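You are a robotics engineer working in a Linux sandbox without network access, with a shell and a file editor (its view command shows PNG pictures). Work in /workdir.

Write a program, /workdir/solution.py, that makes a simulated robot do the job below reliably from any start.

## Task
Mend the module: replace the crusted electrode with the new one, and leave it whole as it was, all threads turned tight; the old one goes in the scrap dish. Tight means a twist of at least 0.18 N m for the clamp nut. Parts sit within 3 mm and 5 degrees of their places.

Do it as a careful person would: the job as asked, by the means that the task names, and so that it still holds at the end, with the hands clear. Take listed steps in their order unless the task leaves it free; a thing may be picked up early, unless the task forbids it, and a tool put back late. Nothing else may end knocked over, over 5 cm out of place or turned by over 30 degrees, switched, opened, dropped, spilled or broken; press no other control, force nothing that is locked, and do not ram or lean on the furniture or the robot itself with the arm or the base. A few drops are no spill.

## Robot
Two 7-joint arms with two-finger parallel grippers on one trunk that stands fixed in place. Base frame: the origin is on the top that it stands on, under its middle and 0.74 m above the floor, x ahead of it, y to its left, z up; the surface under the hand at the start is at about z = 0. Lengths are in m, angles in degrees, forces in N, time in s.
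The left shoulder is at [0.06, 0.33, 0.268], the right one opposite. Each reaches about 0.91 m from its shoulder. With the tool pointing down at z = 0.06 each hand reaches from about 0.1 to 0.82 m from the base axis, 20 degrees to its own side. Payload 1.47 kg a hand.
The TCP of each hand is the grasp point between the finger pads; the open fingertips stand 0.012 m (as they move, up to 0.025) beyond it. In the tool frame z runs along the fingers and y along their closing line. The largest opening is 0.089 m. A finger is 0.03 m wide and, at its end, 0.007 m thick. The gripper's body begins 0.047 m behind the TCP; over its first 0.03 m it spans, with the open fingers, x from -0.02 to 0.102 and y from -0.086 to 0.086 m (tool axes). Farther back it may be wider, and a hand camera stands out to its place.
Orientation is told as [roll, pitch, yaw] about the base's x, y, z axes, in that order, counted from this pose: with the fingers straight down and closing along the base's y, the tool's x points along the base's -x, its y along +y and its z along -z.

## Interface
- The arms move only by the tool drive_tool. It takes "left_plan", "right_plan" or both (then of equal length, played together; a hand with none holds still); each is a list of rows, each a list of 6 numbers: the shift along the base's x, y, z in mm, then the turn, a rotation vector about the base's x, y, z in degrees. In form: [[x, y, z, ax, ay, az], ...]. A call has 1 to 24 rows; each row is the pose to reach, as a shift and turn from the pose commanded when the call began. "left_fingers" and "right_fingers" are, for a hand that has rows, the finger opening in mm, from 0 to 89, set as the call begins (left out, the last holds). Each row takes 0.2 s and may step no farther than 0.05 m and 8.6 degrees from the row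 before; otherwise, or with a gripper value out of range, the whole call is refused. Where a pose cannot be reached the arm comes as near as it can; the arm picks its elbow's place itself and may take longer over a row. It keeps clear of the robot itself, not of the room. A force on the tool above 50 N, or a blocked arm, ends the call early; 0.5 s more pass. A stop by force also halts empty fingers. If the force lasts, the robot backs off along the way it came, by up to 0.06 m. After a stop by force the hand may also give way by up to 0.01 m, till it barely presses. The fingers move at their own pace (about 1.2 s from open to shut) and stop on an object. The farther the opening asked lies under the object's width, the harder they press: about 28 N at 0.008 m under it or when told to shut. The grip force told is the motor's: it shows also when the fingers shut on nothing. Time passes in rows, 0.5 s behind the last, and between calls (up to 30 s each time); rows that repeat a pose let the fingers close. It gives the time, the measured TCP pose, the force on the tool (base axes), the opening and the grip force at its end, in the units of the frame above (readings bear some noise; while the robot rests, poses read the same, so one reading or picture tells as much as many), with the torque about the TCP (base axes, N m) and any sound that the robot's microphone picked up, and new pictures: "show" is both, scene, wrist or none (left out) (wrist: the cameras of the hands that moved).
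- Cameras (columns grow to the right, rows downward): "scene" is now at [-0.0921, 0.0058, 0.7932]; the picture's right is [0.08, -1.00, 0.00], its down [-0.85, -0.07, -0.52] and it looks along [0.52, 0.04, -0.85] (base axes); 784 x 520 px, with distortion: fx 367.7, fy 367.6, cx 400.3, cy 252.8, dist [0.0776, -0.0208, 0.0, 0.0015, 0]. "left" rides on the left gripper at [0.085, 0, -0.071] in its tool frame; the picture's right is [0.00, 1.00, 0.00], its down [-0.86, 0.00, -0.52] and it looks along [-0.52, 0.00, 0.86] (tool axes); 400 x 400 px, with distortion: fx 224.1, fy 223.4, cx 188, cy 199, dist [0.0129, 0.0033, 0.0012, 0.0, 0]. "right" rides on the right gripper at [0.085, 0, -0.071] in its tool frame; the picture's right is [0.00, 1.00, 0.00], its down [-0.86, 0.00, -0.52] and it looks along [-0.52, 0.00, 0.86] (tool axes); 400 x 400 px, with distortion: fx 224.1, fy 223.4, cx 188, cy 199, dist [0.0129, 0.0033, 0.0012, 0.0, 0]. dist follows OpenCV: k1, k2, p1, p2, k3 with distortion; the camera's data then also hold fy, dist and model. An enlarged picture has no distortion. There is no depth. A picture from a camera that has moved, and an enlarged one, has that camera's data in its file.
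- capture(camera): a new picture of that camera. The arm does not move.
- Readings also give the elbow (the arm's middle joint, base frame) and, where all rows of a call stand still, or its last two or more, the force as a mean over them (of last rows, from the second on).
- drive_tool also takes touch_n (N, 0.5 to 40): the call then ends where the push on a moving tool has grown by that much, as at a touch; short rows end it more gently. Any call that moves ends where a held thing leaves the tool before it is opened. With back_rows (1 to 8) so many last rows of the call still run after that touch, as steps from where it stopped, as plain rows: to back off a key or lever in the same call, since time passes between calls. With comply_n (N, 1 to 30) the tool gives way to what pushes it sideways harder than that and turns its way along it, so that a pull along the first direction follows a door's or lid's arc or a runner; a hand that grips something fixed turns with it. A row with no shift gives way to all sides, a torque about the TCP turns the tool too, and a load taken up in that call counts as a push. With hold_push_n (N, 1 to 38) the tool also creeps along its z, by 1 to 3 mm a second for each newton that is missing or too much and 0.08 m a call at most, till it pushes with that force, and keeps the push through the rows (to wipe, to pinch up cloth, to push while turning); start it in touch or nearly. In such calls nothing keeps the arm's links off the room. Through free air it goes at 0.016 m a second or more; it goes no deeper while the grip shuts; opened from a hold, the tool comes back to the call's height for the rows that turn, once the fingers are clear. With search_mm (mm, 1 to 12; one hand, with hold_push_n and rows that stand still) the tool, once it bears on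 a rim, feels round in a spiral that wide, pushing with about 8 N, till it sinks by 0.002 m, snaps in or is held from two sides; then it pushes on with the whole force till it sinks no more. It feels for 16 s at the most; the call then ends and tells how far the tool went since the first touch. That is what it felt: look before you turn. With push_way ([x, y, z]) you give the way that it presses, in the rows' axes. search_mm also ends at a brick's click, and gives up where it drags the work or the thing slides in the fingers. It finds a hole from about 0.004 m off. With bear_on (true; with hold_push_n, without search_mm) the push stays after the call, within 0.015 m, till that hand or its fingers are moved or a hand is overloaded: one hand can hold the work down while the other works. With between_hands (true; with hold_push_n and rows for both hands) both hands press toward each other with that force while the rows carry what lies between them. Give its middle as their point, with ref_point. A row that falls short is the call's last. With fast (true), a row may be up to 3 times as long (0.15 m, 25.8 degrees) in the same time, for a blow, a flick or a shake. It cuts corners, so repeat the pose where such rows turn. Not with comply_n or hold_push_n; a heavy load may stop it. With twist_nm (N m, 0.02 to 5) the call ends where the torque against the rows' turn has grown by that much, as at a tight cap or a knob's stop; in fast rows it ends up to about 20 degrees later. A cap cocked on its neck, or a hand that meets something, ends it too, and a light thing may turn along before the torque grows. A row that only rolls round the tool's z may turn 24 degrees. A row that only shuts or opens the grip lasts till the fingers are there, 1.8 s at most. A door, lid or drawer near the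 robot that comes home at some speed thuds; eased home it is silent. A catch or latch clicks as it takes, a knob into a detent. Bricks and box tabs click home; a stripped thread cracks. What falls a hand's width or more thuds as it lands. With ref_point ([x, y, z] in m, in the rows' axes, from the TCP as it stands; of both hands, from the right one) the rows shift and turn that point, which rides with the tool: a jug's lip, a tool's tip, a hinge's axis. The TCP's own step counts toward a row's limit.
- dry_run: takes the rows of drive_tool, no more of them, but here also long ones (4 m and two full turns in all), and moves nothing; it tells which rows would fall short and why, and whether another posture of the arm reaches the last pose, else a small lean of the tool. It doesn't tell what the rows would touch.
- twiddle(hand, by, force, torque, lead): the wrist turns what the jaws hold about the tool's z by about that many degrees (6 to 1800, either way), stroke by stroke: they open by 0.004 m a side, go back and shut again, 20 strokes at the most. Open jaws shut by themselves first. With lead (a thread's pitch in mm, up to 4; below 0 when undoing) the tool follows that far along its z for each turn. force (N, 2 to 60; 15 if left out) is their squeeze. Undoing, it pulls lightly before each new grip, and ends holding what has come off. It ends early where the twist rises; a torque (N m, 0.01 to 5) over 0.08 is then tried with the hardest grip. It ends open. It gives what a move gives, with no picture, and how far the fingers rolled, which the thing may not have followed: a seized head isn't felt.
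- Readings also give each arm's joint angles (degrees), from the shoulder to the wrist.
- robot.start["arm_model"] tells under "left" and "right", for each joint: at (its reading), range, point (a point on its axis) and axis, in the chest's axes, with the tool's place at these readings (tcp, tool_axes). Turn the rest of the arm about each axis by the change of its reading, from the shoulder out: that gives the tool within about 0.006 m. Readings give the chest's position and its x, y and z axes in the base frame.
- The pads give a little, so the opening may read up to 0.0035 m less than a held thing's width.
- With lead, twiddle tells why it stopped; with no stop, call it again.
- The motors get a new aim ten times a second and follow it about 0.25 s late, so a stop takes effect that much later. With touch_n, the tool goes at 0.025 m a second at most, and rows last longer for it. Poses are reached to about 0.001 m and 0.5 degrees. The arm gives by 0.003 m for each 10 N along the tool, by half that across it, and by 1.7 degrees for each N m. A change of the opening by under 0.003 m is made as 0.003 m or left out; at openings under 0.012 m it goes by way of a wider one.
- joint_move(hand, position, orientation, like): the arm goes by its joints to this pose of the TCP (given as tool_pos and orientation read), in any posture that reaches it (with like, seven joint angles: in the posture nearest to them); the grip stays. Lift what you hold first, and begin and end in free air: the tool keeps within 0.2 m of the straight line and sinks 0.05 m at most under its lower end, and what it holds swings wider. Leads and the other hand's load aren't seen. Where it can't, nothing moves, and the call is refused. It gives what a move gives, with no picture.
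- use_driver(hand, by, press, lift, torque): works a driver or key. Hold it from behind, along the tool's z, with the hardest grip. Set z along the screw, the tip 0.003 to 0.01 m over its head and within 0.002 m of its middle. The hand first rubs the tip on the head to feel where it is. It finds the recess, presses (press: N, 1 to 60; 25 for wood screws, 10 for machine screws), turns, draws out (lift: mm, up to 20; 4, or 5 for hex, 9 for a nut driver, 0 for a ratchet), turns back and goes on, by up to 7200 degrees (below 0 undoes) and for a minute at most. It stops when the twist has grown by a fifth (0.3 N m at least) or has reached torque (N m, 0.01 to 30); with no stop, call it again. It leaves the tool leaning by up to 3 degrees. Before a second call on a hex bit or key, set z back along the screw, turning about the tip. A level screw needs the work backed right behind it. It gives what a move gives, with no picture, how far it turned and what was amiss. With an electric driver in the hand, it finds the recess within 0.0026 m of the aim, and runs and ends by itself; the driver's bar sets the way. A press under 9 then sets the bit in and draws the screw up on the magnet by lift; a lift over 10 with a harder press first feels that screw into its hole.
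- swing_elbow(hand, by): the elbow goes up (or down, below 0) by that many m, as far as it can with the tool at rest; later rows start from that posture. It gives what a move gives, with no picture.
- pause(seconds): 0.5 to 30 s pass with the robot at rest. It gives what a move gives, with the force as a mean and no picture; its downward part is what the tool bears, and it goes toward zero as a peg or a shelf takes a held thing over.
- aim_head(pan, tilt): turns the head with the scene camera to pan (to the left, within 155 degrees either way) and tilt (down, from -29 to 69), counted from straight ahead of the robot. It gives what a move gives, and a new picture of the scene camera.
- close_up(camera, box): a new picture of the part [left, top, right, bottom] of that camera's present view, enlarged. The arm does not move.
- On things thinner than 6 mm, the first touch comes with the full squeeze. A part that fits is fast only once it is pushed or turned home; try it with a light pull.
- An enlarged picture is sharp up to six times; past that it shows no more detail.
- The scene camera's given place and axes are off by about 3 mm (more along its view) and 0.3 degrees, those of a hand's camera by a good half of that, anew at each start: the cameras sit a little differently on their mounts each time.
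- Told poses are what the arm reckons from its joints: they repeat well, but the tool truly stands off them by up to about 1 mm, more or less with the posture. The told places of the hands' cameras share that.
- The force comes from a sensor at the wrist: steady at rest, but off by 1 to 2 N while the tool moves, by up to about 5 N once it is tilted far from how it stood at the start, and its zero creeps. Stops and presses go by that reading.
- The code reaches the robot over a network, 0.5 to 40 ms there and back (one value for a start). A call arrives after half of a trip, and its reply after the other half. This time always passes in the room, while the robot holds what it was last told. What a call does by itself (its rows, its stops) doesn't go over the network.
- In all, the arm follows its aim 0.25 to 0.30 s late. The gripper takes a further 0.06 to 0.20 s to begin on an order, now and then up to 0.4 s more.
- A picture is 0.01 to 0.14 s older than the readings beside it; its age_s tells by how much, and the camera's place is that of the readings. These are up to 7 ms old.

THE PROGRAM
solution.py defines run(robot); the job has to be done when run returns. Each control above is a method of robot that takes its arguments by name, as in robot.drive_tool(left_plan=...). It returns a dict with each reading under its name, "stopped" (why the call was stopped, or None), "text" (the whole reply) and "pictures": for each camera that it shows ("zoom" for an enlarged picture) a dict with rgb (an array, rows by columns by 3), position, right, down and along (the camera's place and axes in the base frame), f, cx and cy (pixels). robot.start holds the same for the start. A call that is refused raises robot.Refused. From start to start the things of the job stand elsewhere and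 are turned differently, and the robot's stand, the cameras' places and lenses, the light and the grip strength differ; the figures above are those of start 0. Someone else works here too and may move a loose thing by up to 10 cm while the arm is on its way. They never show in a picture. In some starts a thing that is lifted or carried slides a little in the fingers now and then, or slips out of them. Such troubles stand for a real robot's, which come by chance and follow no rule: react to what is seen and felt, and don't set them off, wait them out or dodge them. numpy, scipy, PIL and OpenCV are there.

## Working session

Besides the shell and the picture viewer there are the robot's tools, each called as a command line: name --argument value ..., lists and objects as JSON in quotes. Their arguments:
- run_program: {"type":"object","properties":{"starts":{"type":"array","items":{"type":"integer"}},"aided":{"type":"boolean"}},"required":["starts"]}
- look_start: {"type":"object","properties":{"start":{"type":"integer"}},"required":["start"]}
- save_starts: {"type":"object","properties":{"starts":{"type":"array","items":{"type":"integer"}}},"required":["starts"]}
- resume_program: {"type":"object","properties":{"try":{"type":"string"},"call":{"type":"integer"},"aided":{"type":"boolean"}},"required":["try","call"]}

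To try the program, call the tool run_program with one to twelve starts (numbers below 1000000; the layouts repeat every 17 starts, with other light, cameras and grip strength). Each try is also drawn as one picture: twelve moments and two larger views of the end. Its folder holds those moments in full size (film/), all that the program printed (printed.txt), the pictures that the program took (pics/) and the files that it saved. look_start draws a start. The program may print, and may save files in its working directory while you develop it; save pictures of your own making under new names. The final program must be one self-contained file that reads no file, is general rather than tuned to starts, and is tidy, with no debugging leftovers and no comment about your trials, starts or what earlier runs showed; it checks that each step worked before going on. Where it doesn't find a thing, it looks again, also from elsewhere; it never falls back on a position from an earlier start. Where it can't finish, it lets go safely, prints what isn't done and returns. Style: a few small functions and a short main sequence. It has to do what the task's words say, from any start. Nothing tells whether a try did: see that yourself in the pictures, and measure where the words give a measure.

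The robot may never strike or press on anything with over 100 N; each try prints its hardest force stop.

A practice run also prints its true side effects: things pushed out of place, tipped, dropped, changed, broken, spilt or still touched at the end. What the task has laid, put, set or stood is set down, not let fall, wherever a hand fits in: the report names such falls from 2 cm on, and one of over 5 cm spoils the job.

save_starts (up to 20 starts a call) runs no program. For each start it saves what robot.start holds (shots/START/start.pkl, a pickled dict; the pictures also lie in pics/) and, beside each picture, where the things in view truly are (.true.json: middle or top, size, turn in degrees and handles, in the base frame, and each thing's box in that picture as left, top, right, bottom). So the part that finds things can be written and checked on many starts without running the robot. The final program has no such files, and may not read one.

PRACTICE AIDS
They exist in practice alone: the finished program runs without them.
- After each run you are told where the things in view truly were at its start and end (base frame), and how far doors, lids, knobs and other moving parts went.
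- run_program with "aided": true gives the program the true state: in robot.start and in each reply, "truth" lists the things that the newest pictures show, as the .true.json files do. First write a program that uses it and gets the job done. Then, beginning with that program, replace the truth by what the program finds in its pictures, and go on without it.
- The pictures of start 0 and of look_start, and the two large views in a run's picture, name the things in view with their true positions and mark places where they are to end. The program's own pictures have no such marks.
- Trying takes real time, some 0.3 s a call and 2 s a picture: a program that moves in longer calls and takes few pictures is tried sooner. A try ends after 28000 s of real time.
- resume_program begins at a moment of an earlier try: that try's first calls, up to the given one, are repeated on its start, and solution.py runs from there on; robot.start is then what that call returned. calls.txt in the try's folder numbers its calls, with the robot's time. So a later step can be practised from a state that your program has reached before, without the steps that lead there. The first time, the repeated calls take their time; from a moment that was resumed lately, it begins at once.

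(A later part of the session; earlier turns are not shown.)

```bash
cd /workdir && cat src/b_vision.py
```

```text
# ---------------------------------------------------------------- vision

# How far a fit may shift (m) and turn (radians) a thing along the base axes, or a camera on its mount.
ON_BENCH = np.array([0.01, 0.01, 0, 0, 0, 0.2])
TUMBLED = np.array([0.01, 0.01, 0.005, 0.1, 0.1, 0.2])
SLIDING = np.array([0.0003, 0.0003, 0.01, 0, 0, 0.005])
MOUNT = np.array([0.002, 0.002, 0.002, 0.004, 0.004, 0.004])
WIDE = (8, 6, 5, 4, 3, 2, 1, 0.6, 0.6)


class View:
    """A picture, with its colours relative to the bench, and the camera that took it."""

    def __init__(self, picture, correction=np.eye(4), tool=None, hidden=()):
        """tool: the pose of the hand that the camera rides on; hidden: outlines of what that covers."""
        axes = np.array([picture["right"], picture["down"], picture["along"]]).T
        self.camera = frame(picture["position"], Rotation.from_matrix(axes).as_matrix()) @ correction
        self.focal = np.array([picture["f"], picture.get("fy", picture["f"])])
        self.centre = np.array([picture["cx"], picture["cy"]])
        self.distortion = picture.get("dist", np.zeros(5))
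        rgb = picture["rgb"].astype(np.float32)
        grey = rgb.mean(2)
        low, high = np.percentile(grey, [45, 90])
        self.rgb, self.tool = rgb / np.median(rgb[(grey >= low) & (grey <= high)], axis=0), tool
        for polygon in hidden:
            cv2.fillPoly(self.rgb, [self.project(apply(tool, polygon)).round().astype(np.int32)], (np.nan,) * 3)

    def local(self, points):
        return (points - self.camera[:3, 3]) @ self.camera[:3, :3]

    def pixels(self, local):
        k1, k2, p1, p2, k3 = self.distortion
        ray, skew = local[..., :2] / np.maximum(local[..., 2:], 1e-3), np.array([p2, p1])
        r2 = np.minimum((ray * ray).sum(-1, keepdims=True), 2.5)
        ray = ray * (1 + r2 * (k1 + r2 * (k2 + r2 * k3)) + 2 * (ray @ skew)[..., None]) + r2 * skew
        return ray * self.focal + self.centre

    def project(self, points):
        return self.pixels(self.local(points))

    def sample(self, pixels, image=None):
        """The picture's (or a like image's) values at some pixels; NaN where nothing is seen."""
        pixels = pixels.astype(np.float32)
        return cv2.remap(self.rgb if image is None else image, pixels[..., 0], pixels[..., 1],
                         cv2.INTER_LINEAR, borderValue=(np.nan,) * 3)


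def faces_away(view, corners):
    local = view.local(corners)
    normal = np.cross(local[1] - local[0], local[2] - local[1])
    return np.ptp(local @ normal) < 1e-12 and local[0] @ normal > 0


def outline(view, corners, count=48):
    """Points along a convex solid's silhouette, and the outward normals at their pixels."""
    order = cv2.convexHull(view.project(corners).astype(np.float32), returnPoints=False)[:, 0]
    starts, sides = corners[order], corners[np.roll(order, -1)] - corners[order]
    lengths = np.linalg.norm(sides, axis=1) + 1e-9
    run = (np.arange(count) + 0.5) / count * lengths.sum()
    side = np.searchsorted(np.cumsum(lengths), run)
    along = (sides / lengths[:, None])[side]
    points = starts[side] + along * (run - (np.cumsum(lengths) - lengths)[side])[:, None]
    tangent = view.project(points + 1e-3 * along) - view.project(points)
    return points, tangent[:, ::-1] * [1, -1] / (np.linalg.norm(tangent, axis=1)[:, None] + 1e-9)


def edges(view, pixels, normals, span, cue):
    """How far along each normal the cue's edge lies (pixels), how clear it is (0 to 1), and if it is in view."""
    ticks = np.linspace(-1, 1, 33)
    offsets, half = ticks * span[:, None], np.maximum(span[:, None] / 6, 0.7)
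    inner, outer = (view.sample(pixels[:, None] + (offsets + side)[..., None] * normals[:, None])
                    for side in (-half, half))
    step = np.abs(inner - outer).mean(-1) if cue is None else (inner - outer) @ cue
    in_view, step = np.isfinite(step[:, 16]), np.nan_to_num(step)
    best = np.argmax(step * (1 - 0.3 * ticks ** 2), axis=1)[:, None]
    peak = np.take_along_axis(step, best, 1)
    weight = np.maximum(step - 0.6 * peak, 0) * (np.abs(np.arange(33) - best) <= 8)
    clear = np.clip(peak[:, 0] / 0.06 - 0.3, 0, 1) * in_view
    return (weight * offsets).sum(1) / (weight.sum(1) + 1e-9), clear, in_view


def fit(views, marks, guess, freedom=ON_BENCH, mount=np.zeros(6), spans=WIDE[2:]):
    """Pull the marks' silhouettes onto the edges in the views, searching within narrowing spans (mm).

    Gives the pose, the share of the outlines that each view shows there, and the camera's correction.
    """
    stiffness, shift = np.maximum(np.r_[freedom, mount], 1e-7) ** -2, np.zeros(12)
    units = np.repeat([1, np.degrees(1)], 3)
    for span in spans:
        pose, tilt = displaced(guess, shift[:6] * units), np.linalg.inv(displaced(at(), shift[6:] * units))
        normal, rhs, found, sought = np.diag(stiffness), -stiffness * shift, *np.zeros((2, len(views)))
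        for (index, view), (corners, cue) in product(enumerate(views), marks):
            if faces_away(view, apply(pose, corners)):
                continue
            points, normals = outline(view, apply(pose, corners))
            local = apply(tilt, view.local(points))
            pixels, per_mm = view.pixels(local), view.focal[0] * 1e-3 / np.maximum(local[:, 2], 0.02)
            reach = np.maximum(span * per_mm, 1.5)
            error, clear, in_view = edges(view, pixels, normals, reach, cue)
            pull = 1e5 * ((view.pixels(local + 1e-5 * np.eye(3)[:, None]) - pixels) * normals).sum(2).T
            level = pull @ view.camera[:3, :3].T
            slope = np.c_[level, np.cross(points - pose[:3, 3], level), -pull, np.cross(pull, local)]
            weight = clear / (1 + (error / reach * (1.5 if span > 2 else 3)) ** 2)
            normal, rhs = normal + slope.T @ (slope * weight[:, None]), rhs + slope.T @ (weight * error)
            found[index] += (clear * (np.abs(error) < np.maximum(0.7, 0.5 * per_mm))).sum()
            sought[index] += (0.3 + 0.7 * in_view).sum()
        shift = shift + np.linalg.solve(normal, rhs)
    return displaced(guess, shift[:6] * units), found / np.maximum(sought, 1), displaced(at(), shift[6:] * units)


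def level_grid(centre, radius, cell, z=0.0):
    ticks = np.arange(-radius, radius, cell)
    return np.stack(np.meshgrid(centre[0] + ticks, centre[1] + ticks, [z], indexing="ij"), -1)[:, :, 0]


def features(image, cue, cell):
    """Layers for matching a mark in a top view: the cue's local contrast, or the directions of the edges."""
    if cue is not None:
        return [np.nan_to_num(image) - cv2.GaussianBlur(np.nan_to_num(image), (0, 0), 0.006 / cell, borderType=0)]
    dx, dy = np.nan_to_num(np.gradient(cv2.GaussianBlur(image, (5, 5), 1)))
    return [layer / (dx ** 2 + dy ** 2 + 0.012 ** 2) for layer in (dx ** 2 - dy ** 2, 2 * dx * dy)]


def guesses(view, marks, centre, radius, count=5):
    """The level poses near a point, at its height, at which the marks match best as seen from above."""
    marks = [(corners, cue) for corners, cue in marks if np.ptp(corners[:, :2], axis=0).min() > 0.003
             and (np.ptp(corners[:, 2]) > 0.003 or cv2.contourArea(np.float32(corners[:, :2]), True) > 0)]
    size = max(np.linalg.norm(corners[:, :2], axis=1).max() for corners, _ in marks)
    cell = max(0.002, (radius + size) / 180)
    half, grid = int(size / cell) + 4, level_grid(centre, radius + size, cell, centre[2])
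    layers = []
    for corners, cue in marks:
        rgb = view.sample(view.project(grid + [0, 0, corners[:, 2].mean() if cue else corners[:, 2].max()]))
        image = (rgb.mean(-1) if cue is None else np.minimum(rgb, 1) @ cue + 1 if cue == DARK else
                 np.clip(rgb @ cue / (rgb.mean(-1) + 0.15), 0, 1))
        layers.append(features(np.float32(image), cue, cell))
    best, best_yaw = np.zeros(grid.shape[:2]), np.zeros(grid.shape[:2])
    for yaw in np.arange(0, 360, np.degrees(2 * cell / size)):
        score = 0
        for (corners, cue), seen in zip(marks, layers):
            stencil = np.zeros((2 * half + 1,) * 2, np.float32)
            polygon = np.round((apply(at(yaw=yaw), corners)[:, 1::-1] / cell + half) * 16).astype(np.int32)
            ideal = features(cv2.fillConvexPoly(stencil, cv2.convexHull(polygon), 1, shift=4), cue, cell)
            kernels = [stencil] if cue else ideal
            match = sum(cv2.filter2D(layer, -1, kernel) for layer, kernel in zip(seen, kernels))
            score = score + np.sqrt(np.maximum(match / np.vdot(ideal, kernels), 0))
        best, best_yaw = np.maximum(best, score), np.where(score > best, yaw, best_yaw)
    best[np.linalg.norm(grid - centre, axis=-1) > radius] = 0
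    peaks = np.argwhere((best == ndimage.maximum_filter(best, int(0.03 / cell))) & (best > 0.2 * len(marks)))
    peaks = sorted(map(tuple, peaks), key=lambda peak: -best[peak])[:count]
    return [at(*grid[peak], best_yaw[peak]) for peak in peaks]


def find(view, marks, rest, centre, radius):
    """Where a part that rests in a given way may be near a point: (share of its outlines found, pose)."""
    spots = guesses(view, [(apply(rest, corners), cue) for corners, cue in marks], centre, radius)
    fits = [fit([view], marks, spot @ at(yaw=yaw) @ rest, spans=WIDE) for spot in spots for yaw in (0, 90, 180, 270)]
    return [(shares[0], pose) for pose, shares, _ in fits]


def find_leaflet(view, near):
    """The pose at which the leaflet's stand covers the beige area near a point best; None if none does."""
    rgb = cv2.blur(view.rgb, (3, 3))
    tint = (rgb @ YELLOW / (rgb.mean(2) + 0.1)).astype(np.float32)
    tint -= np.nanpercentile(view.sample(view.project(level_grid(near, 0.3, 0.01)), tint), 35)
    beige = np.clip((tint - 0.032) / 0.02, -1, 1)[::2, ::2]

    def misfit(x):
        pose, area = at(x[0], x[1], yaw=x[2]), np.zeros(beige.shape, np.uint8)
        for face in (LEAFLET_FOOT, LEAFLET_SHEET):
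            cv2.fillConvexPoly(area, np.round(view.project(apply(pose, face)) * 8).astype(np.int32), 1, shift=4)
        return -beige[area > 0].sum() if np.linalg.norm(x[:2] - near[:2]) < 0.55 else 0

    starts = sorted((np.array([*point[:2], yaw]) for point in level_grid(near, 0.48, 0.06).reshape(-1, 3)
                     for yaw in range(0, 360, 20)), key=misfit)
    fits = [optimize.minimize(misfit, x, method="Nelder-Mead",
                              options={"initial_simplex": x + np.eye(4, 3) * [0.04, 0.04, 12]})
            for x in starts[:20]]
    best = min(fits, key=lambda result: result.fun)
    return at(best.x[0], best.x[1], yaw=best.x[2]) if best.fun < -500 else None


class BenchMap:
    """From the scene picture: how much bare bench there is around a point, what is foreign to it, and its walls."""

    CELL, RADIUS, CENTRE = 0.005, 0.9, np.array([0.35, 0.0])

    def __init__(self, view, known, on_bench):
        """known: balls around the robot and the things; on_bench: places that are surely on the bench."""
        grid = level_grid(self.CENTRE, self.RADIUS, self.CELL)
        pixels, shadow = view.project(grid), np.zeros(view.rgb.shape[:2], np.float32)
        for centre, radius, depth in zip(view.project(known[:, :3]), known[:, 3], view.local(known[:, :3])[:, 2]):
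            if depth > 0.15:
                cv2.circle(shadow, centre.astype(int), int(1.3 * radius * view.focal[0] / depth) + 2, 1, -1)
        seen = view.sample(pixels, shadow) == 0
        rgb = np.nan_to_num(view.sample(pixels, cv2.GaussianBlur(view.rgb, (0, 0), 1.2)))
        grey = rgb.mean(2) + 0.05
        plain = seen & (ndimage.morphological_gradient(np.log(grey), 3) < 0.09) & (np.ptp(rgb, axis=2) < 0.12 * grey)
        close = np.any([np.linalg.norm(grid - pose[:3, 3], axis=2) < 0.18 for pose in on_bench], axis=0)
        level = np.median(grey[close & plain])
        regions, count = ndimage.label(ndimage.binary_opening(plain, iterations=6))
        light = np.r_[False, ndimage.median(grey, regions, np.arange(count) + 1) > 0.72 * level][regions]
        across_seams, _ = ndimage.label(ndimage.distance_transform_edt(~light) < 3.7)
        bench = light & np.isin(across_seams, across_seams[close & light])
        self.bench, self.rgb, self.seen = bench, rgb, seen  # DEV
        self.bare = ndimage.distance_transform_edt(bench) * self.CELL
        top = np.r_[grid[bench], known[known[:, 2] < 0.05, :3]][:, :2].astype(np.float32)
        corners = cv2.approxPolyDP(cv2.convexHull(top), 0.012, True)[:, 0]
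        outline = cv2.fillConvexPoly(np.zeros(bench.shape, np.uint8), np.transpose(self.cells(corners)[::-1]), 1)
        self.inland = ndimage.distance_transform_edt(outline) * self.CELL
        self.foreign = ndimage.binary_dilation(seen & (np.ptp(rgb, axis=2) > 0.4 * grey), iterations=3) | (outline == 0)
        self.walls = [[-1, 0, 0.26]]  # outward normal and distance; what lies behind the robot is not seen
        for start, end in zip(corners, np.roll(corners, -1, 0)):
            length = np.linalg.norm(end - start)
            outward = (end - start)[::-1] * [1, -1] / length
            beyond = self.cells(np.linspace(start, end, 40)[:, None] + np.linspace(0.04, 0.2, 8)[:, None] * outward)
            shades = rgb[beyond][seen[beyond]].max(1)
            if (length > 0.3 and len(shades) > 60 and np.percentile(shades, 35) > 0.72 * level
                    and ((known[:, :2] - start) @ outward + known[:, 3]).max() < 0.03):
                self.walls.append([*outward, outward @ start + 0.02])

    def to_wall(self, points):
        walls = np.array(self.walls)
        return (walls[:, 2] - points[:, :2] @ walls[:, :2].T).min(1)

    def rule_out(self, place):
        self.bare = np.minimum(self.bare, self.distance_to(place[None, :3, 3]) - 0.03)

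    def cells(self, points):
        cells = ((points[..., :2] - self.CENTRE + self.RADIUS) / self.CELL + 0.5).astype(int)
        return tuple(np.moveaxis(np.clip(cells, 0, len(self.bare) - 1), -1, 0))

    def read(self, layer, points):
        return layer[self.cells(points)]

    def distance_to(self, shapes):
        """A layer with the level distance to some small balls."""
        empty = np.ones(self.bare.shape, bool)
        empty[self.cells(shapes)] = False
        return ndimage.distance_transform_edt(empty) * self.CELL - 0.008
```

```bash
cd /workdir && cat src/c_arm.py src/d_plan.py
```

```text
# ---------------------------------------------------------------- arms

# Balls around the hand in its own frame: its body with the camera and the linkages, and its fingers.
PALM = np.array([[0, 0, -0.15, 0.053], [0, 0, -0.1, 0.053], [0.06, 0, -0.115, 0.035], [0.04, 0, -0.08, 0.034],
                 [0.078, 0.03, -0.076, 0.03], [0.078, -0.03, -0.076, 0.03],
                 [0, 0.055, -0.072, 0.032], [0, -0.055, -0.072, 0.032]])
FINGERS = np.array([[0, 0.035, -0.024, 0.024], [0, -0.035, -0.024, 0.024],
                    [0, 0.022, 0.006, 0.018], [0, -0.022, 0.006, 0.018]])
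FINGERTIP = 0.025  # beyond the TCP
CLEAR_Z = 0.175  # a hand or its load is clear of all loose parts above this height


def hand_outlines(gap):
    """What the fingers and the gripper's body cover in the hand camera's picture, in the tool's frame."""
    tip, side = FINGERTIP - 0.013 * (gap / 0.089) ** 2, gap / 2 - 0.001
    finger = np.array([[-0.016, side, -0.06], [-0.016, side, tip], [0.016, side, tip], [0.016, side + 0.009, tip],
                       [0.016, side + 0.015, tip - 0.036], [0.021, side + 0.022, tip - 0.04], [0.021, 0.08, -0.06]])
    return [finger, finger * [1, -1, 1], box(0.056, 0.16, -0.048, -0.048)[[0, 2, 6, 4]]]


class Arm:
    """One arm: its readings, its kinematics and its plain moves."""

    def __init__(self, robot, side, readings):
        self.robot, self.side, self.readings = robot, side, readings
        model = readings["arm_model"][side]
        chest = frame(readings["chest position"], np.array(readings["chest axes"]).T)
        self.zero, self.limits = np.array(model["at"]), np.array(model["range"])
        self.points, self.axes = apply(chest, model["point"]), np.array(model["axis"]) @ chest[:3, :3].T
        self.tool = chest @ frame(model["tcp"], Rotation.from_matrix(np.array(model["tool_axes"]).T).as_matrix())
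        self.shoulder = at(*self.linkage(np.zeros(7))[0][1])
        outward = np.sign(self.shoulder[1, 3])
        self.home = at(0.36, 0.3 * outward, 0.45, -90 * outward) @ DOWN
        self.correction = np.eye(4)  # of the hand camera's told place
        self.load, self.hold = None, None  # the part in the fingers, and its pose in the tool's frame
        self.heard = ""  # the last sound that its moves made
        self.mishaps = []  # tool poses that it failed to reach
        self.rest = self.solve(self.home)
        self.at_home = np.r_[self.body(self.rest), [[*self.shoulder[:2, 3], z, 0.08] for z in (0.2, 0.27)]]

    def read(self, name):
        return np.array(self.readings[f"{self.side}_{name}"])

    @property
    def pose(self):
        turn = Rotation.from_euler("xyz", self.read("orientation"), degrees=True).as_matrix()
        return frame(self.read("tool_pos"), turn) @ DOWN

    @property
    def joints(self):
        return self.read("joint angles")

    @property
    def is_low(self):
        return bottom_of(self.hand(self.pose)) < CLEAR_Z - 0.005

    def linkage(self, joints):
        """The joints' places and axes and the tool's pose at some joint angles."""
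        turns = Rotation.from_rotvec(self.axes * np.radians(joints - self.zero)[:, None]).as_matrix()
        link, points, axes = np.eye(4), [], []
        for point, axis, turn in zip(self.points, self.axes, turns):
            points.append(apply(link, point))
            axes.append(link[:3, :3] @ axis)
            link = link @ frame(point - turn @ point, turn)
        return np.array(points), np.array(axes), link @ self.tool

    def solve(self, goal, start=None):
        """Joint angles for a tool pose, or None: with the elbow up, or as rows lead there from a posture."""
        bearing, sense = self.easy_yaw(goal) - 180, np.sign(self.axes[0, 2])
        bend, roll = np.clip(215 - 220 * apart(goal, self.shoulder), 50, 165), wrap(yaw_of(goal) - bearing - 180)
        joints = np.array([sense * bearing, 115 - bend, 0, bend, 0, 65, -sense * roll]) if start is None else start
        for _ in range(25):
            points, axes, tool = self.linkage(joints)
            error = difference(tool, goal) * np.repeat([1, np.radians(0.3)], 3)
            if np.linalg.norm(error) < 1e-4:
                return joints if self.slack(joints) > 2 else None
            jacobian = np.r_[np.cross(axes, tool[:3, 3] - points).T, 0.3 * axes.T]
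            jacobian[:, 2] *= start is not None
            step = np.degrees(jacobian.T @ np.linalg.solve(jacobian @ jacobian.T + 1e-5 * np.eye(6), error))
            joints = joints + step / max(1, np.abs(step).max() / 20)
        return None

    def easy_yaw(self, place):
        """The tool's yaw at a place with the wrist in the middle of its range."""
        x, y = (place - self.shoulder)[:2, 3]
        return np.degrees(np.arctan2(y, x)) + 180

    def slack(self, joints):
        """Degrees left to the nearest joint stop or to the outstretched elbow."""
        return min((joints - self.limits[:, 0]).min(), (self.limits[:, 1] - joints).min(), joints[3] - 32)

    def within_reach(self, goal):
        """The goal, drawn toward the middle of the arm's reach as far as is needed."""
        distance = apart(goal, self.shoulder)
        way = (goal - self.shoulder)[:2, 3] / distance * np.sign(0.42 - distance)
        for shift in np.arange(0, 0.3, 0.015):
            for yaw in (0, 12, -12):
                pose = at(*way * shift) @ goal @ at(yaw=yaw)
                if self.solve(pose) is not None:
                    return pose
        raise Setback(f"the {self.side} arm cannot get there")

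    def hand(self, tool):
        """Balls around the hand and what it holds, at a tool pose."""
        load = moved(self.hold, self.load.shape) if self.load else np.zeros((0, 4))
        return moved(tool, np.r_[PALM, FINGERS, load])

    def body(self, joints):
        """Ten balls around the arm from the upper arm on, followed by those around the hand."""
        points, axes, tool = self.linkage(joints)
        forearm = axes[4] * ((points[3] - points[5]) @ axes[4])
        links = [[*(points[1] + points[2]) / 2, 0.062], [*points[2], 0.065], [*points[3], 0.075]]
        links += [[*points[5] + share * forearm, 0.055] for share in (0.8, 0.6, 0.4, 0.2, 0)]
        links += [[*tool[:3, 3] - back * tool[:3, 2], 0.05] for back in (0.2, 0.25)]
        return np.r_[links, self.hand(tool)]

    def call(self, control, **arguments):
        """Use a control; gives why it stopped early, if it did."""
        try:
            reply = getattr(self.robot, control)(**arguments)
        except self.robot.Refused as refusal:
            raise Blocked(f"{control} was refused: {refusal}") from None
        self.readings.update(reply)
        self.heard = reply.get("heard") or self.heard
        reply.get("heard") and log("  sound", self.heard)  # DEV
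        if self.load and self.read("finger_gap") < self.load.width(self.hold) - 0.006:
            part, self.load = self.load, None
            part.pose, part.lost = self.pose @ self.hold, True
            after_slip(self, part, reply)  # DEV
            raise Setback(f"the {part.name} slipped out of the fingers")
        return reply["stopped"]

    def drive(self, rows, **options):
        """Rows of shifts (m) and rotation vectors (degrees) from the pose last commanded."""
        plan = (np.reshape(rows, (-1, 6)) * np.repeat([1000, 1], 3)).tolist()
        return self.call("drive_tool", **{f"{self.side}_plan": plan}, **options)

    def shift(self, change, step=0.02, turn=8, **options):
        count = int(min(24, max(np.linalg.norm(change[:3]) / step, np.linalg.norm(change[3:]) / turn) + 1))
        return self.drive(np.outer(np.arange(1, count + 1) / count, change), **options)

    def move(self, goal, step=0.02, **options):
        return self.shift(difference(self.pose, goal), step, **options)

    def lift(self, height, step=0.02, **options):
        return self.shift([0, 0, height, 0, 0, 0], step, **options)

    def spin(self, angle, rise=0.0, **options):
        return self.shift([0, 0, rise, 0, 0, angle], turn=23, **options)

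    def follow(self, poses):
        """Go smoothly and gently through some poses."""
        path = []
        for start, end in zip([self.pose] + poses, poses):
            leg = difference(start, end)
            count = int(max(np.linalg.norm(leg[:3]) / 0.012, np.linalg.norm(leg[3:]) / 6)) + 1
            path += [displaced(start, leg * (step + 1) / count) for step in range(count)]
        for stretch in np.array_split(path, len(path) // 24 + 1):
            if self.drive([difference(self.pose, pose) for pose in stretch]) or not matches(self.pose, stretch[-1], 0.005, 3):
                raise Blocked(f"the {self.side} arm fell short")

    def settle(self, goal):
        """Trim the last fraction of a millimetre, in free air."""
        for _ in range(3):
            error = difference(self.pose, goal)
            log("   settle", change(goal, self.pose))  # DEV
            if np.linalg.norm(error[:2]) < 0.0004 and abs(error[2]) < 0.0008 and np.linalg.norm(error[3:]) < 0.4:
                break
            self.shift(0.6 * error)

    def fingers(self, opening):
        self.drive(np.zeros(6), **{f"{self.side}_fingers": 1000 * opening})

    def swing(self, joints):
        """Go to a posture by the joints; with a load in short, gentle stages."""
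        path = [self.linkage(between)[2][:3, 3] for between in np.linspace(self.joints, joints, 6)]
        stages = int(np.linalg.norm(np.diff(path, axis=0), axis=1).sum() / (0.12 if self.load else 0.45)) + 1
        for stage in np.linspace(self.joints, joints, stages + 1)[1:]:
            goal = self.linkage(stage)[2]
            angles = Rotation.from_matrix((goal @ DOWN)[:3, :3]).as_euler("xyz", degrees=True)
            stopped = self.call("joint_move", hand=self.side, position=goal[:3, 3].tolist(),
                                orientation=angles.tolist(), like=stage.tolist())
            if stopped or np.linalg.norm(difference(self.pose, goal)[:3]) > 0.01:
                raise Blocked(f"the {self.side} arm fell short: {stopped}")

    def look(self):
        reply = self.robot.capture(camera=self.side)
        self.readings["truth"] = reply.get("truth")  # DEV
        return View(reply["pictures"][self.side], self.correction, self.pose, hand_outlines(self.read("finger_gap")))


# ---------------------------------------------------------------- the bench, and planning on it

TRUNK = np.array([[-0.01, 0, z, 0.055 if z < 0.1 else 0.04] for z in np.arange(0.03, 0.6, 0.04)])
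ROOMY = 0.03  # a clearance past which more does not matter
HEADROOM = 0.014  # under what is carried
MOST_LEAN = 62  # of the tool


class Bench:
    """The robot's arms and all that is known of the things before them."""

    def __init__(self, robot):
        self.robot, self.readings = robot, dict(robot.start)
        self.arms = [Arm(robot, side, self.readings) for side in ("left", "right")]
        self.module, self.cover, self.bar, self.dish = make_module(), make_cover(), make_bar(), make_dish()
        self.nuts = [make_nut(x) for x in STUDS]
        self.old = make_electrode("crusted electrode", -0.028, RED, BROWN)
        self.new = make_electrode("new electrode", -0.028, RED, seated=False)
        self.others = [make_electrode("electrode", x, cap) for x, cap in ((-0.056, YELLOW), (0, GREEN), (0.028, BLUE))]
        self.leaflet = make_leaflet()
        self.parts = [self.module, self.dish, self.leaflet, self.cover, *self.nuts, self.bar, self.old, self.new]
        bases = [[*arm.shoulder[:2, 3], z, 0.068] for arm in self.arms for z in (0.03, 0.08, 0.13)]
        self.stands = np.r_[TRUNK, bases]
        self.map, self.worker = None, None

    def other(self, arm):
        return self.arms[1 - self.arms.index(arm)]

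    def pose_of(self, part):
        return self.module.pose @ part.seat if part.seated else part.pose

    def anchor(self, part):
        """What has to be found to know where a part is."""
        return self.module if part.seated else part

    def marks_of(self, part):
        """What a camera sees of a part; of the module, also of what shows of the parts in it."""
        if part is not self.module:
            return part.marks
        shown = [inner for inner in (self.cover, *self.nuts) if inner.seated]
        if len(shown) < 2:
            shown += [self.bar] if self.bar.seated else self.others
        return part.marks + [(apply(inner.seat, inner.marks[0][0]), inner.marks[0][1]) for inner in shown]

    def things(self, ignore=()):
        """Balls that fill the things on the bench. What is in the module is ignored with it."""
        ignore = [*ignore, *(arm.load for arm in self.arms)]
        present = [part for part in self.parts
                   if self.anchor(part).pose is not None and part not in ignore and self.anchor(part) not in ignore]
        return np.concatenate([np.zeros((0, 4))] + [moved(self.pose_of(part), part.shape) for part in present])

    def obstacles(self, arm, ignore=()):
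        return np.r_[self.things(ignore), self.stands, self.other(arm).at_home]

    def clearance(self, arm, joints, obstacles):
        body = arm.body(joints)
        to_things = (cdist(body[:, :3], obstacles[:, :3]) - obstacles[:, 3]).min(1)
        gaps = np.minimum(to_things, self.map.to_wall(body) if self.map else 1) - body[:, 3]
        return min(gaps.min(), 3 * bottom_of(body[:10 + len(PALM)]), ROOMY)

    def ease(self, arm, joints, obstacles):
        """How good a posture is: its clearance, less if the joints are near their ends."""
        return -1.0 if joints is None else min(self.clearance(arm, joints, obstacles), 0.002 * arm.slack(joints))


def hover(arm, pose):
    """A pose over the given one at which the hand and its load are clear of the loose parts."""
    return arm.within_reach(at(z=max(0, CLEAR_Z - bottom_of(arm.hand(pose)))) @ pose)


def rise(arm):
    """Draw the hand up, straight at first, until it is clear of the loose parts."""
    if arm.is_low:
        arm.lift(0.025, 0.008)
        arm.move(hover(arm, arm.pose), 0.015)


def risk_of(bench, arm, postures, obstacles):
    """How near an arm comes to things on its way through some postures: 0 if all is roomy, over 5 at a touch."""
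    gaps = np.array([bench.clearance(arm, joints, obstacles) for start, end in zip(postures, postures[1:])
                     for joints in np.linspace(start, end, int(np.abs(end - start).max() / 6) + 4)[1:]])
    return ((1 - gaps / ROOMY) ** 3).mean() + 5 * max(0, 1 - gaps.min() / 0.015) ** 2


def plan_route(bench, arm, goal):
    """The risk and the postures of a way to a pose: straight, else higher up, else with a detour."""
    def consider(postures, effort):
        routes.append((risk_of(bench, arm, postures, obstacles) + effort, postures))
        return min(routes, key=lambda route: route[0])

    obstacles, end, routes = bench.obstacles(arm), arm.solve(goal), []
    risk, route = consider([arm.joints, end], 0)
    for tried, height in enumerate((0.26, 0.32, 0.38, 0.44, 0.5), 1):
        if risk > 0.05 * tried:
            ups = [at(z=height - pose[2, 3]) @ pose for pose in (arm.pose, goal) if pose[2, 3] < height - 0.01]
            risk, route = consider([arm.joints, *(arm.solve(arm.within_reach(up)) for up in ups), end], 0.03 * tried)
    for swerve in np.random.default_rng(len(arm.mishaps)).normal(0, 25, (80, 7)):
        leg = np.abs(np.diff(route, axis=0)).sum(1).argmax() + 1
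        via = (route[leg - 1] + route[leg]) / 2 + swerve
        if risk > 6 and arm.slack(via) > 5:
            risk, route = consider([*route[:leg], via, *route[leg:]], 0.5 * len(route))
    len(routes) > 1 and log("travel", arm.side, [round(r, 2) for r, _ in routes[:6]], len(routes), round(risk, 2), len(route))  # DEV
    return risk, route


def travel(bench, arm, goal):
    """Go through free air to a pose, with the other arm out of the way."""
    other = bench.other(arm)
    if apart(other.pose, other.home) > 0.01 and goal is not arm.home:
        travel(bench, other, other.home)
    risk, route = plan_route(bench, arm, goal)
    try:
        if risk > 25 and goal is not arm.home:
            raise Blocked(f"the {arm.side} arm finds no clear way")
        for joints in route[1:]:
            arm.swing(joints)
    except Blocked:
        arm.mishaps.append(goal)
        raise


def rise_needed(shape, obstacles):
    """How far some balls have to rise to pass over the bench and the obstacles."""
    over = (shape[:, 3:] + obstacles[:, 3] + HEADROOM) ** 2 - cdist(shape[:, :2], obstacles[:, :2], "sqeuclidean")
    rises = (obstacles[:, 2] + np.sqrt(np.abs(over)) - shape[:, 2:3])[over > 0]
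    return rises.max(initial=HEADROOM - bottom_of(shape))


def low_way(bench, arm, goal):
    """Tool poses that lead to just over a goal, low over what is on the way; None if the arm cannot follow them."""
    obstacles, joints, end = bench.obstacles(arm), arm.joints, arm.solve(goal)
    if end is None:
        return None
    count = int(max(np.abs(end - joints).max() / 4, apart(arm.pose, goal) / 0.008)) + 2
    track = [arm.pose] + [arm.linkage(between)[2] for between in np.linspace(joints, end, count)[1:]]
    heights = [pose[2, 3] + rise_needed(arm.hand(pose), obstacles[obstacles[:, 2] < 0.3]) for pose in track]
    way = [at(z=height - pose[2, 3]) @ pose for pose, height in zip(track, ndimage.maximum_filter1d(heights, 3))]
    for pose in way:
        joints = arm.solve(pose, joints)
        if bench.ease(arm, joints, obstacles) < 0.006:
            return None
    return None if arm.solve(goal, joints) is None else way


def carry(bench, arm, goal):
    """Take what the hand holds to a point over a tool pose, and no higher than is needed."""
    way = low_way(bench, arm, goal)
    log("carry", arm.load.name, way and "%d up to %.3f, ends %.3f over" % (len(way), max(p[2, 3] for p in way), way[-1][2, 3] - goal[2, 3]))  # DEV
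    if way:
        with suppress(Blocked):
            return arm.follow(way)
        log("carry blocked", arm.readings["stopped"], arm.joints, arm.readings["text"][:300])  # DEV
    rise(arm)
    travel(bench, arm, hover(arm, goal))


def clear_of(tool, floor):
    """A tool pose, raised until the fingertips are clear of a level floor."""
    return at(z=max(0, floor - apply(tool, box(0.03, 0.04, FINGERTIP, FINGERTIP))[:, 2].min())) @ tool


def grips(part, pose=at(), any_way=False):
    """Tool poses at which the fingers can take a part at a pose: from over its top, or in any way."""
    yaws = range(0, 360, 30 if part.round else 90 if any_way else 180)
    pitches = [0, 180] + [sign * pitch for sign in (1, -1) for pitch in (20, 33, 45, 60, 90, 120, 135, 150)]
    skews = (0, 15, -15) if any_way and "electrode" in part.name and pose[2, 3] < 0.02 else (0,)
    tools = []
    for yaw, pitch, skew in product(yaws, pitches if any_way else [0], skews):
        grip = at(*part.knob.mean(0), yaw + skew, pitch) @ DOWN @ at(z=0.015 - FINGERTIP)
        tool = clear_of(pose @ clear_of(grip, part.knob[:, 2].min()), 0.001)
        if tilt_of(tool @ DOWN) < MOST_LEAN and abs(tool[2, 1]) < 0.45 and part.width(np.linalg.inv(grip)) < 0.06:
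            tools.append(tool)
    return tools


def hold_of(part, pose, tool):
    """How a part at a pose comes to lie in the tool's frame when the fingers shut on it."""
    hold = np.linalg.inv(tool) @ pose
    across, middle = hold[1, :3] * [1, 1, 0], apply(hold, part.knob.mean(0))
    turn = np.cross(hold[:3, :3] @ (across if part.round else across.round()), [0, 1, 0])
    return frame(middle * [1, 0, 1], Rotation.from_rotvec(turn).as_matrix()) @ at(*-middle) @ hold


def landing(part, hold):
    """The most upright pose, on the origin, in which a part can be set down from a hold."""
    held = DOWN @ hold
    lean = np.degrees(np.arctan2(held[0, 2], held[2, 2]))
    rests = [part.resting(at(yaw=-yaw_of(held)) @ at(pitch=tilt - lean) @ held) for tilt in (0, 90, -90, 180)]
    tools = [rest @ np.linalg.inv(hold) for rest in rests]
    return rests[np.argmax([tilt_of(tool @ DOWN) < MOST_LEAN + 3 and bottom_of(moved(tool, PALM)) > 0.005 for tool in tools])]


def ease_at(bench, arm, pose, obstacles):
    """How well an arm can come down to a tool pose; less where it has failed before."""
    joints = arm.solve(pose)
    ease = bench.ease(arm, joints, obstacles)
    if ease > -0.02:
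        try:
            above = arm.solve(hover(arm, pose))
        except Setback:
            return -1.0
        ease = min(ease, *(bench.clearance(arm, between, obstacles) for between in (above, (above + joints) / 2)),
                   *(0.01 + bench.clearance(arm, between, TRUNK) / 2 for between in np.linspace(above, arm.rest, 7)[1:4]))
    return ease - 0.012 * sum(matches(pose, failed, 0.2, 25) and apart(pose, failed) < 0.06 for failed in arm.mishaps)


def best_pose(bench, arm, poses, ignore, drawbacks=0):
    """Of some tool poses, the easiest for an arm (the least turn decides among equals), and its ease."""
    obstacles = bench.obstacles(arm, ignore)
    eases = np.array([ease_at(bench, arm, pose, obstacles) for pose in poses])
    eases = np.minimum(eases, 3 * eases) - drawbacks
    turns = np.array([abs(wrap(yaw_of(pose) - yaw_of(arm.pose))) for pose in poses])
    best = np.argmax(eases - 1e-5 * turns)
    return poses[best], eases[best]


def best_grip(bench, arm, part, any_way=False):
    """The best tool pose for taking a part, and its ease: one that leans little and suits what comes next."""
    pose, seat = bench.pose_of(part), bench.module.pose @ part.seat
    tools = grips(part, pose, any_way)
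    if not tools:
        raise Setback(f"the {part.name} lies so that it cannot be taken")
    holds = [hold_of(part, pose, tool) for tool in tools]
    drawbacks = 1e-4 * np.array([tilt_of(tool @ DOWN) + 2 * np.linalg.norm(difference(pose, tool @ hold)[3:])
                                 + 3 * tilt_of(landing(part, hold)) for tool, hold in zip(tools, holds)])
    if part in (bench.cover, bench.bar) and not any_way:
        obstacles = bench.obstacles(arm, [part, bench.module])
        drawbacks -= [min(0.015, ease_at(bench, arm, seat @ np.linalg.inv(hold), obstacles)) for hold in holds]
    in_module = apart(pose, seat) < 0.015 and pose[2, 3] > 0.03
    return best_pose(bench, arm, tools, [part, bench.module] if in_module else [part], drawbacks - drawbacks.min())


def stroke_range(bench, arm, place):
    """Tool yaws (low, middle, high) through which the hand can turn at a place; it sets out from the middle."""
    obstacles = bench.obstacles(arm, [bench.module])

    def farthest(middle, step, least):
        joints, reached = None, middle
        for yaw in middle + step * np.arange(14):
            joints = arm.solve(at(*place[:3, 3], yaw) @ DOWN, joints)
            if bench.ease(arm, joints, obstacles) < least:
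                break
            reached = yaw
        return reached

    for least in (0.018, 0.01, 0.003):
        ranges = [(farthest(middle, -10, least), middle, farthest(middle, 10, least))
                  for middle in arm.easy_yaw(place) + np.array([0, 50, -50, 100, -100])]
        widest = max(ranges, key=lambda yaws: round(yaws[2] - yaws[0]))
        if widest[2] - widest[0] > 100:
            break
    return widest


def ease_in_dish(bench, arm):
    return best_pose(bench, arm, grips(bench.old, bench.dish.pose) + grips(bench.old, bench.dish.pose @ at(yaw=90)), [bench.dish])[1]


def dish_arm(bench):
    return max(bench.arms, key=lambda arm: ease_in_dish(bench, arm) + 0.025 * (arm is bench.worker))


def over_dish(bench, arm, hold):
    """The best tool pose for standing what is held in the dish."""
    spots = [at(x, 0, 0.004, yaw) for x in (0, 0.012, -0.012) for yaw in range(0, 360, 45)]
    return best_pose(bench, arm, [bench.dish.pose @ spot @ np.linalg.inv(hold) for spot in spots], [bench.dish])[0]


def merit(bench, arm):
    """How well an arm is placed for the work on the module, and for the ways to and from it."""
    work = min(best_grip(bench, arm, part)[1] for part in (bench.cover, *bench.nuts))
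    if work < 0.005:
        return work - 1
    strokes = [np.ptp(stroke_range(bench, arm, grips(nut, bench.pose_of(nut))[0])) for nut in bench.nuts]
    errands = sum(ease > 0.008 for ease in (best_grip(bench, arm, bench.new)[1], ease_in_dish(bench, arm)))
    _, way = free_place(bench, arm, arm, bench.cover, np.linalg.inv(grips(bench.cover)[0]))
    return min(work, 0.02) + 5e-5 * min(strokes) + 0.004 * errands - 0.025 * way


def free_place(bench, arm, taker, part, hold):
    """A bare place where an arm can set a part down and the taker can have it again, and the cost of going there."""
    points = level_grid(arm.shoulder[:2, 3], 0.66, 0.02).reshape(-1, 3)
    points = points[(bench.map.read(bench.map.bare, points) > 0.02) & (points[:, 0] > 0.05)]
    yaws, rest = np.repeat(np.arange(0, 360, 20), len(points)), landing(part, hold)
    points, tool = np.tile(points, (18, 1)), rest @ np.linalg.inv(hold)
    length, width, height = np.ptp(apply(rest, part.corners), axis=0)
    along = np.c_[np.cos(np.radians(yaws)), np.sin(np.radians(yaws)), 0 * yaws]
    spine = points + np.linspace(-0.5, 0.5, 7)[:, None, None] * (length - width) * along
    things, elbow_room = bench.things()[:, :3], apply(bench.pose_of(bench.new), disc(1.7 * height, 0))
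    bare, inland, spare = (bench.map.read(layer, spine).min(0) - width / 2 for layer in (
        bench.map.bare, bench.map.inland, bench.map.distance_to(np.r_[things, elbow_room])))
    way, turn = np.linspace(points, bench.module.pose[:3, 3], 12), np.abs(wrap(yaws + yaw_of(tool) - yaw_of(arm.pose)))
    behind = bench.map.read(bench.map.distance_to(things[things[:, 2] > CLEAR_Z]), way).min(0) < 0.04
    cost = np.linalg.norm(way[0] - way[-1], axis=1) + 4e-4 * turn + 0.3 * behind + np.maximum(0.2 - inland, 0)
    order, obstacles = np.argsort(cost), bench.obstacles(arm)
    for care, limit in ((1, 0.35), (0.7, 0.5), (0.7, np.inf), (0.4, np.inf)):
        fits = (cost < limit) & (bare > care * 0.03) & (spare > care * (0.05 + 0.5 * height))
        for index in order[fits[order]]:
            spot = at(*points[index], yaws[index])
            if (all(0.22 + 0.1 * care < apart(spot, each.shoulder) < 0.68 for each in (arm, taker))
                    and ease_at(bench, arm, spot @ tool, obstacles) > care * 0.028
                    and best_pose(bench, taker, grips(part, spot), [part])[1] > care * 0.028):
                return spot @ rest, cost[index]
    raise Setback(f"there is no room to set the {part.name} down")
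```

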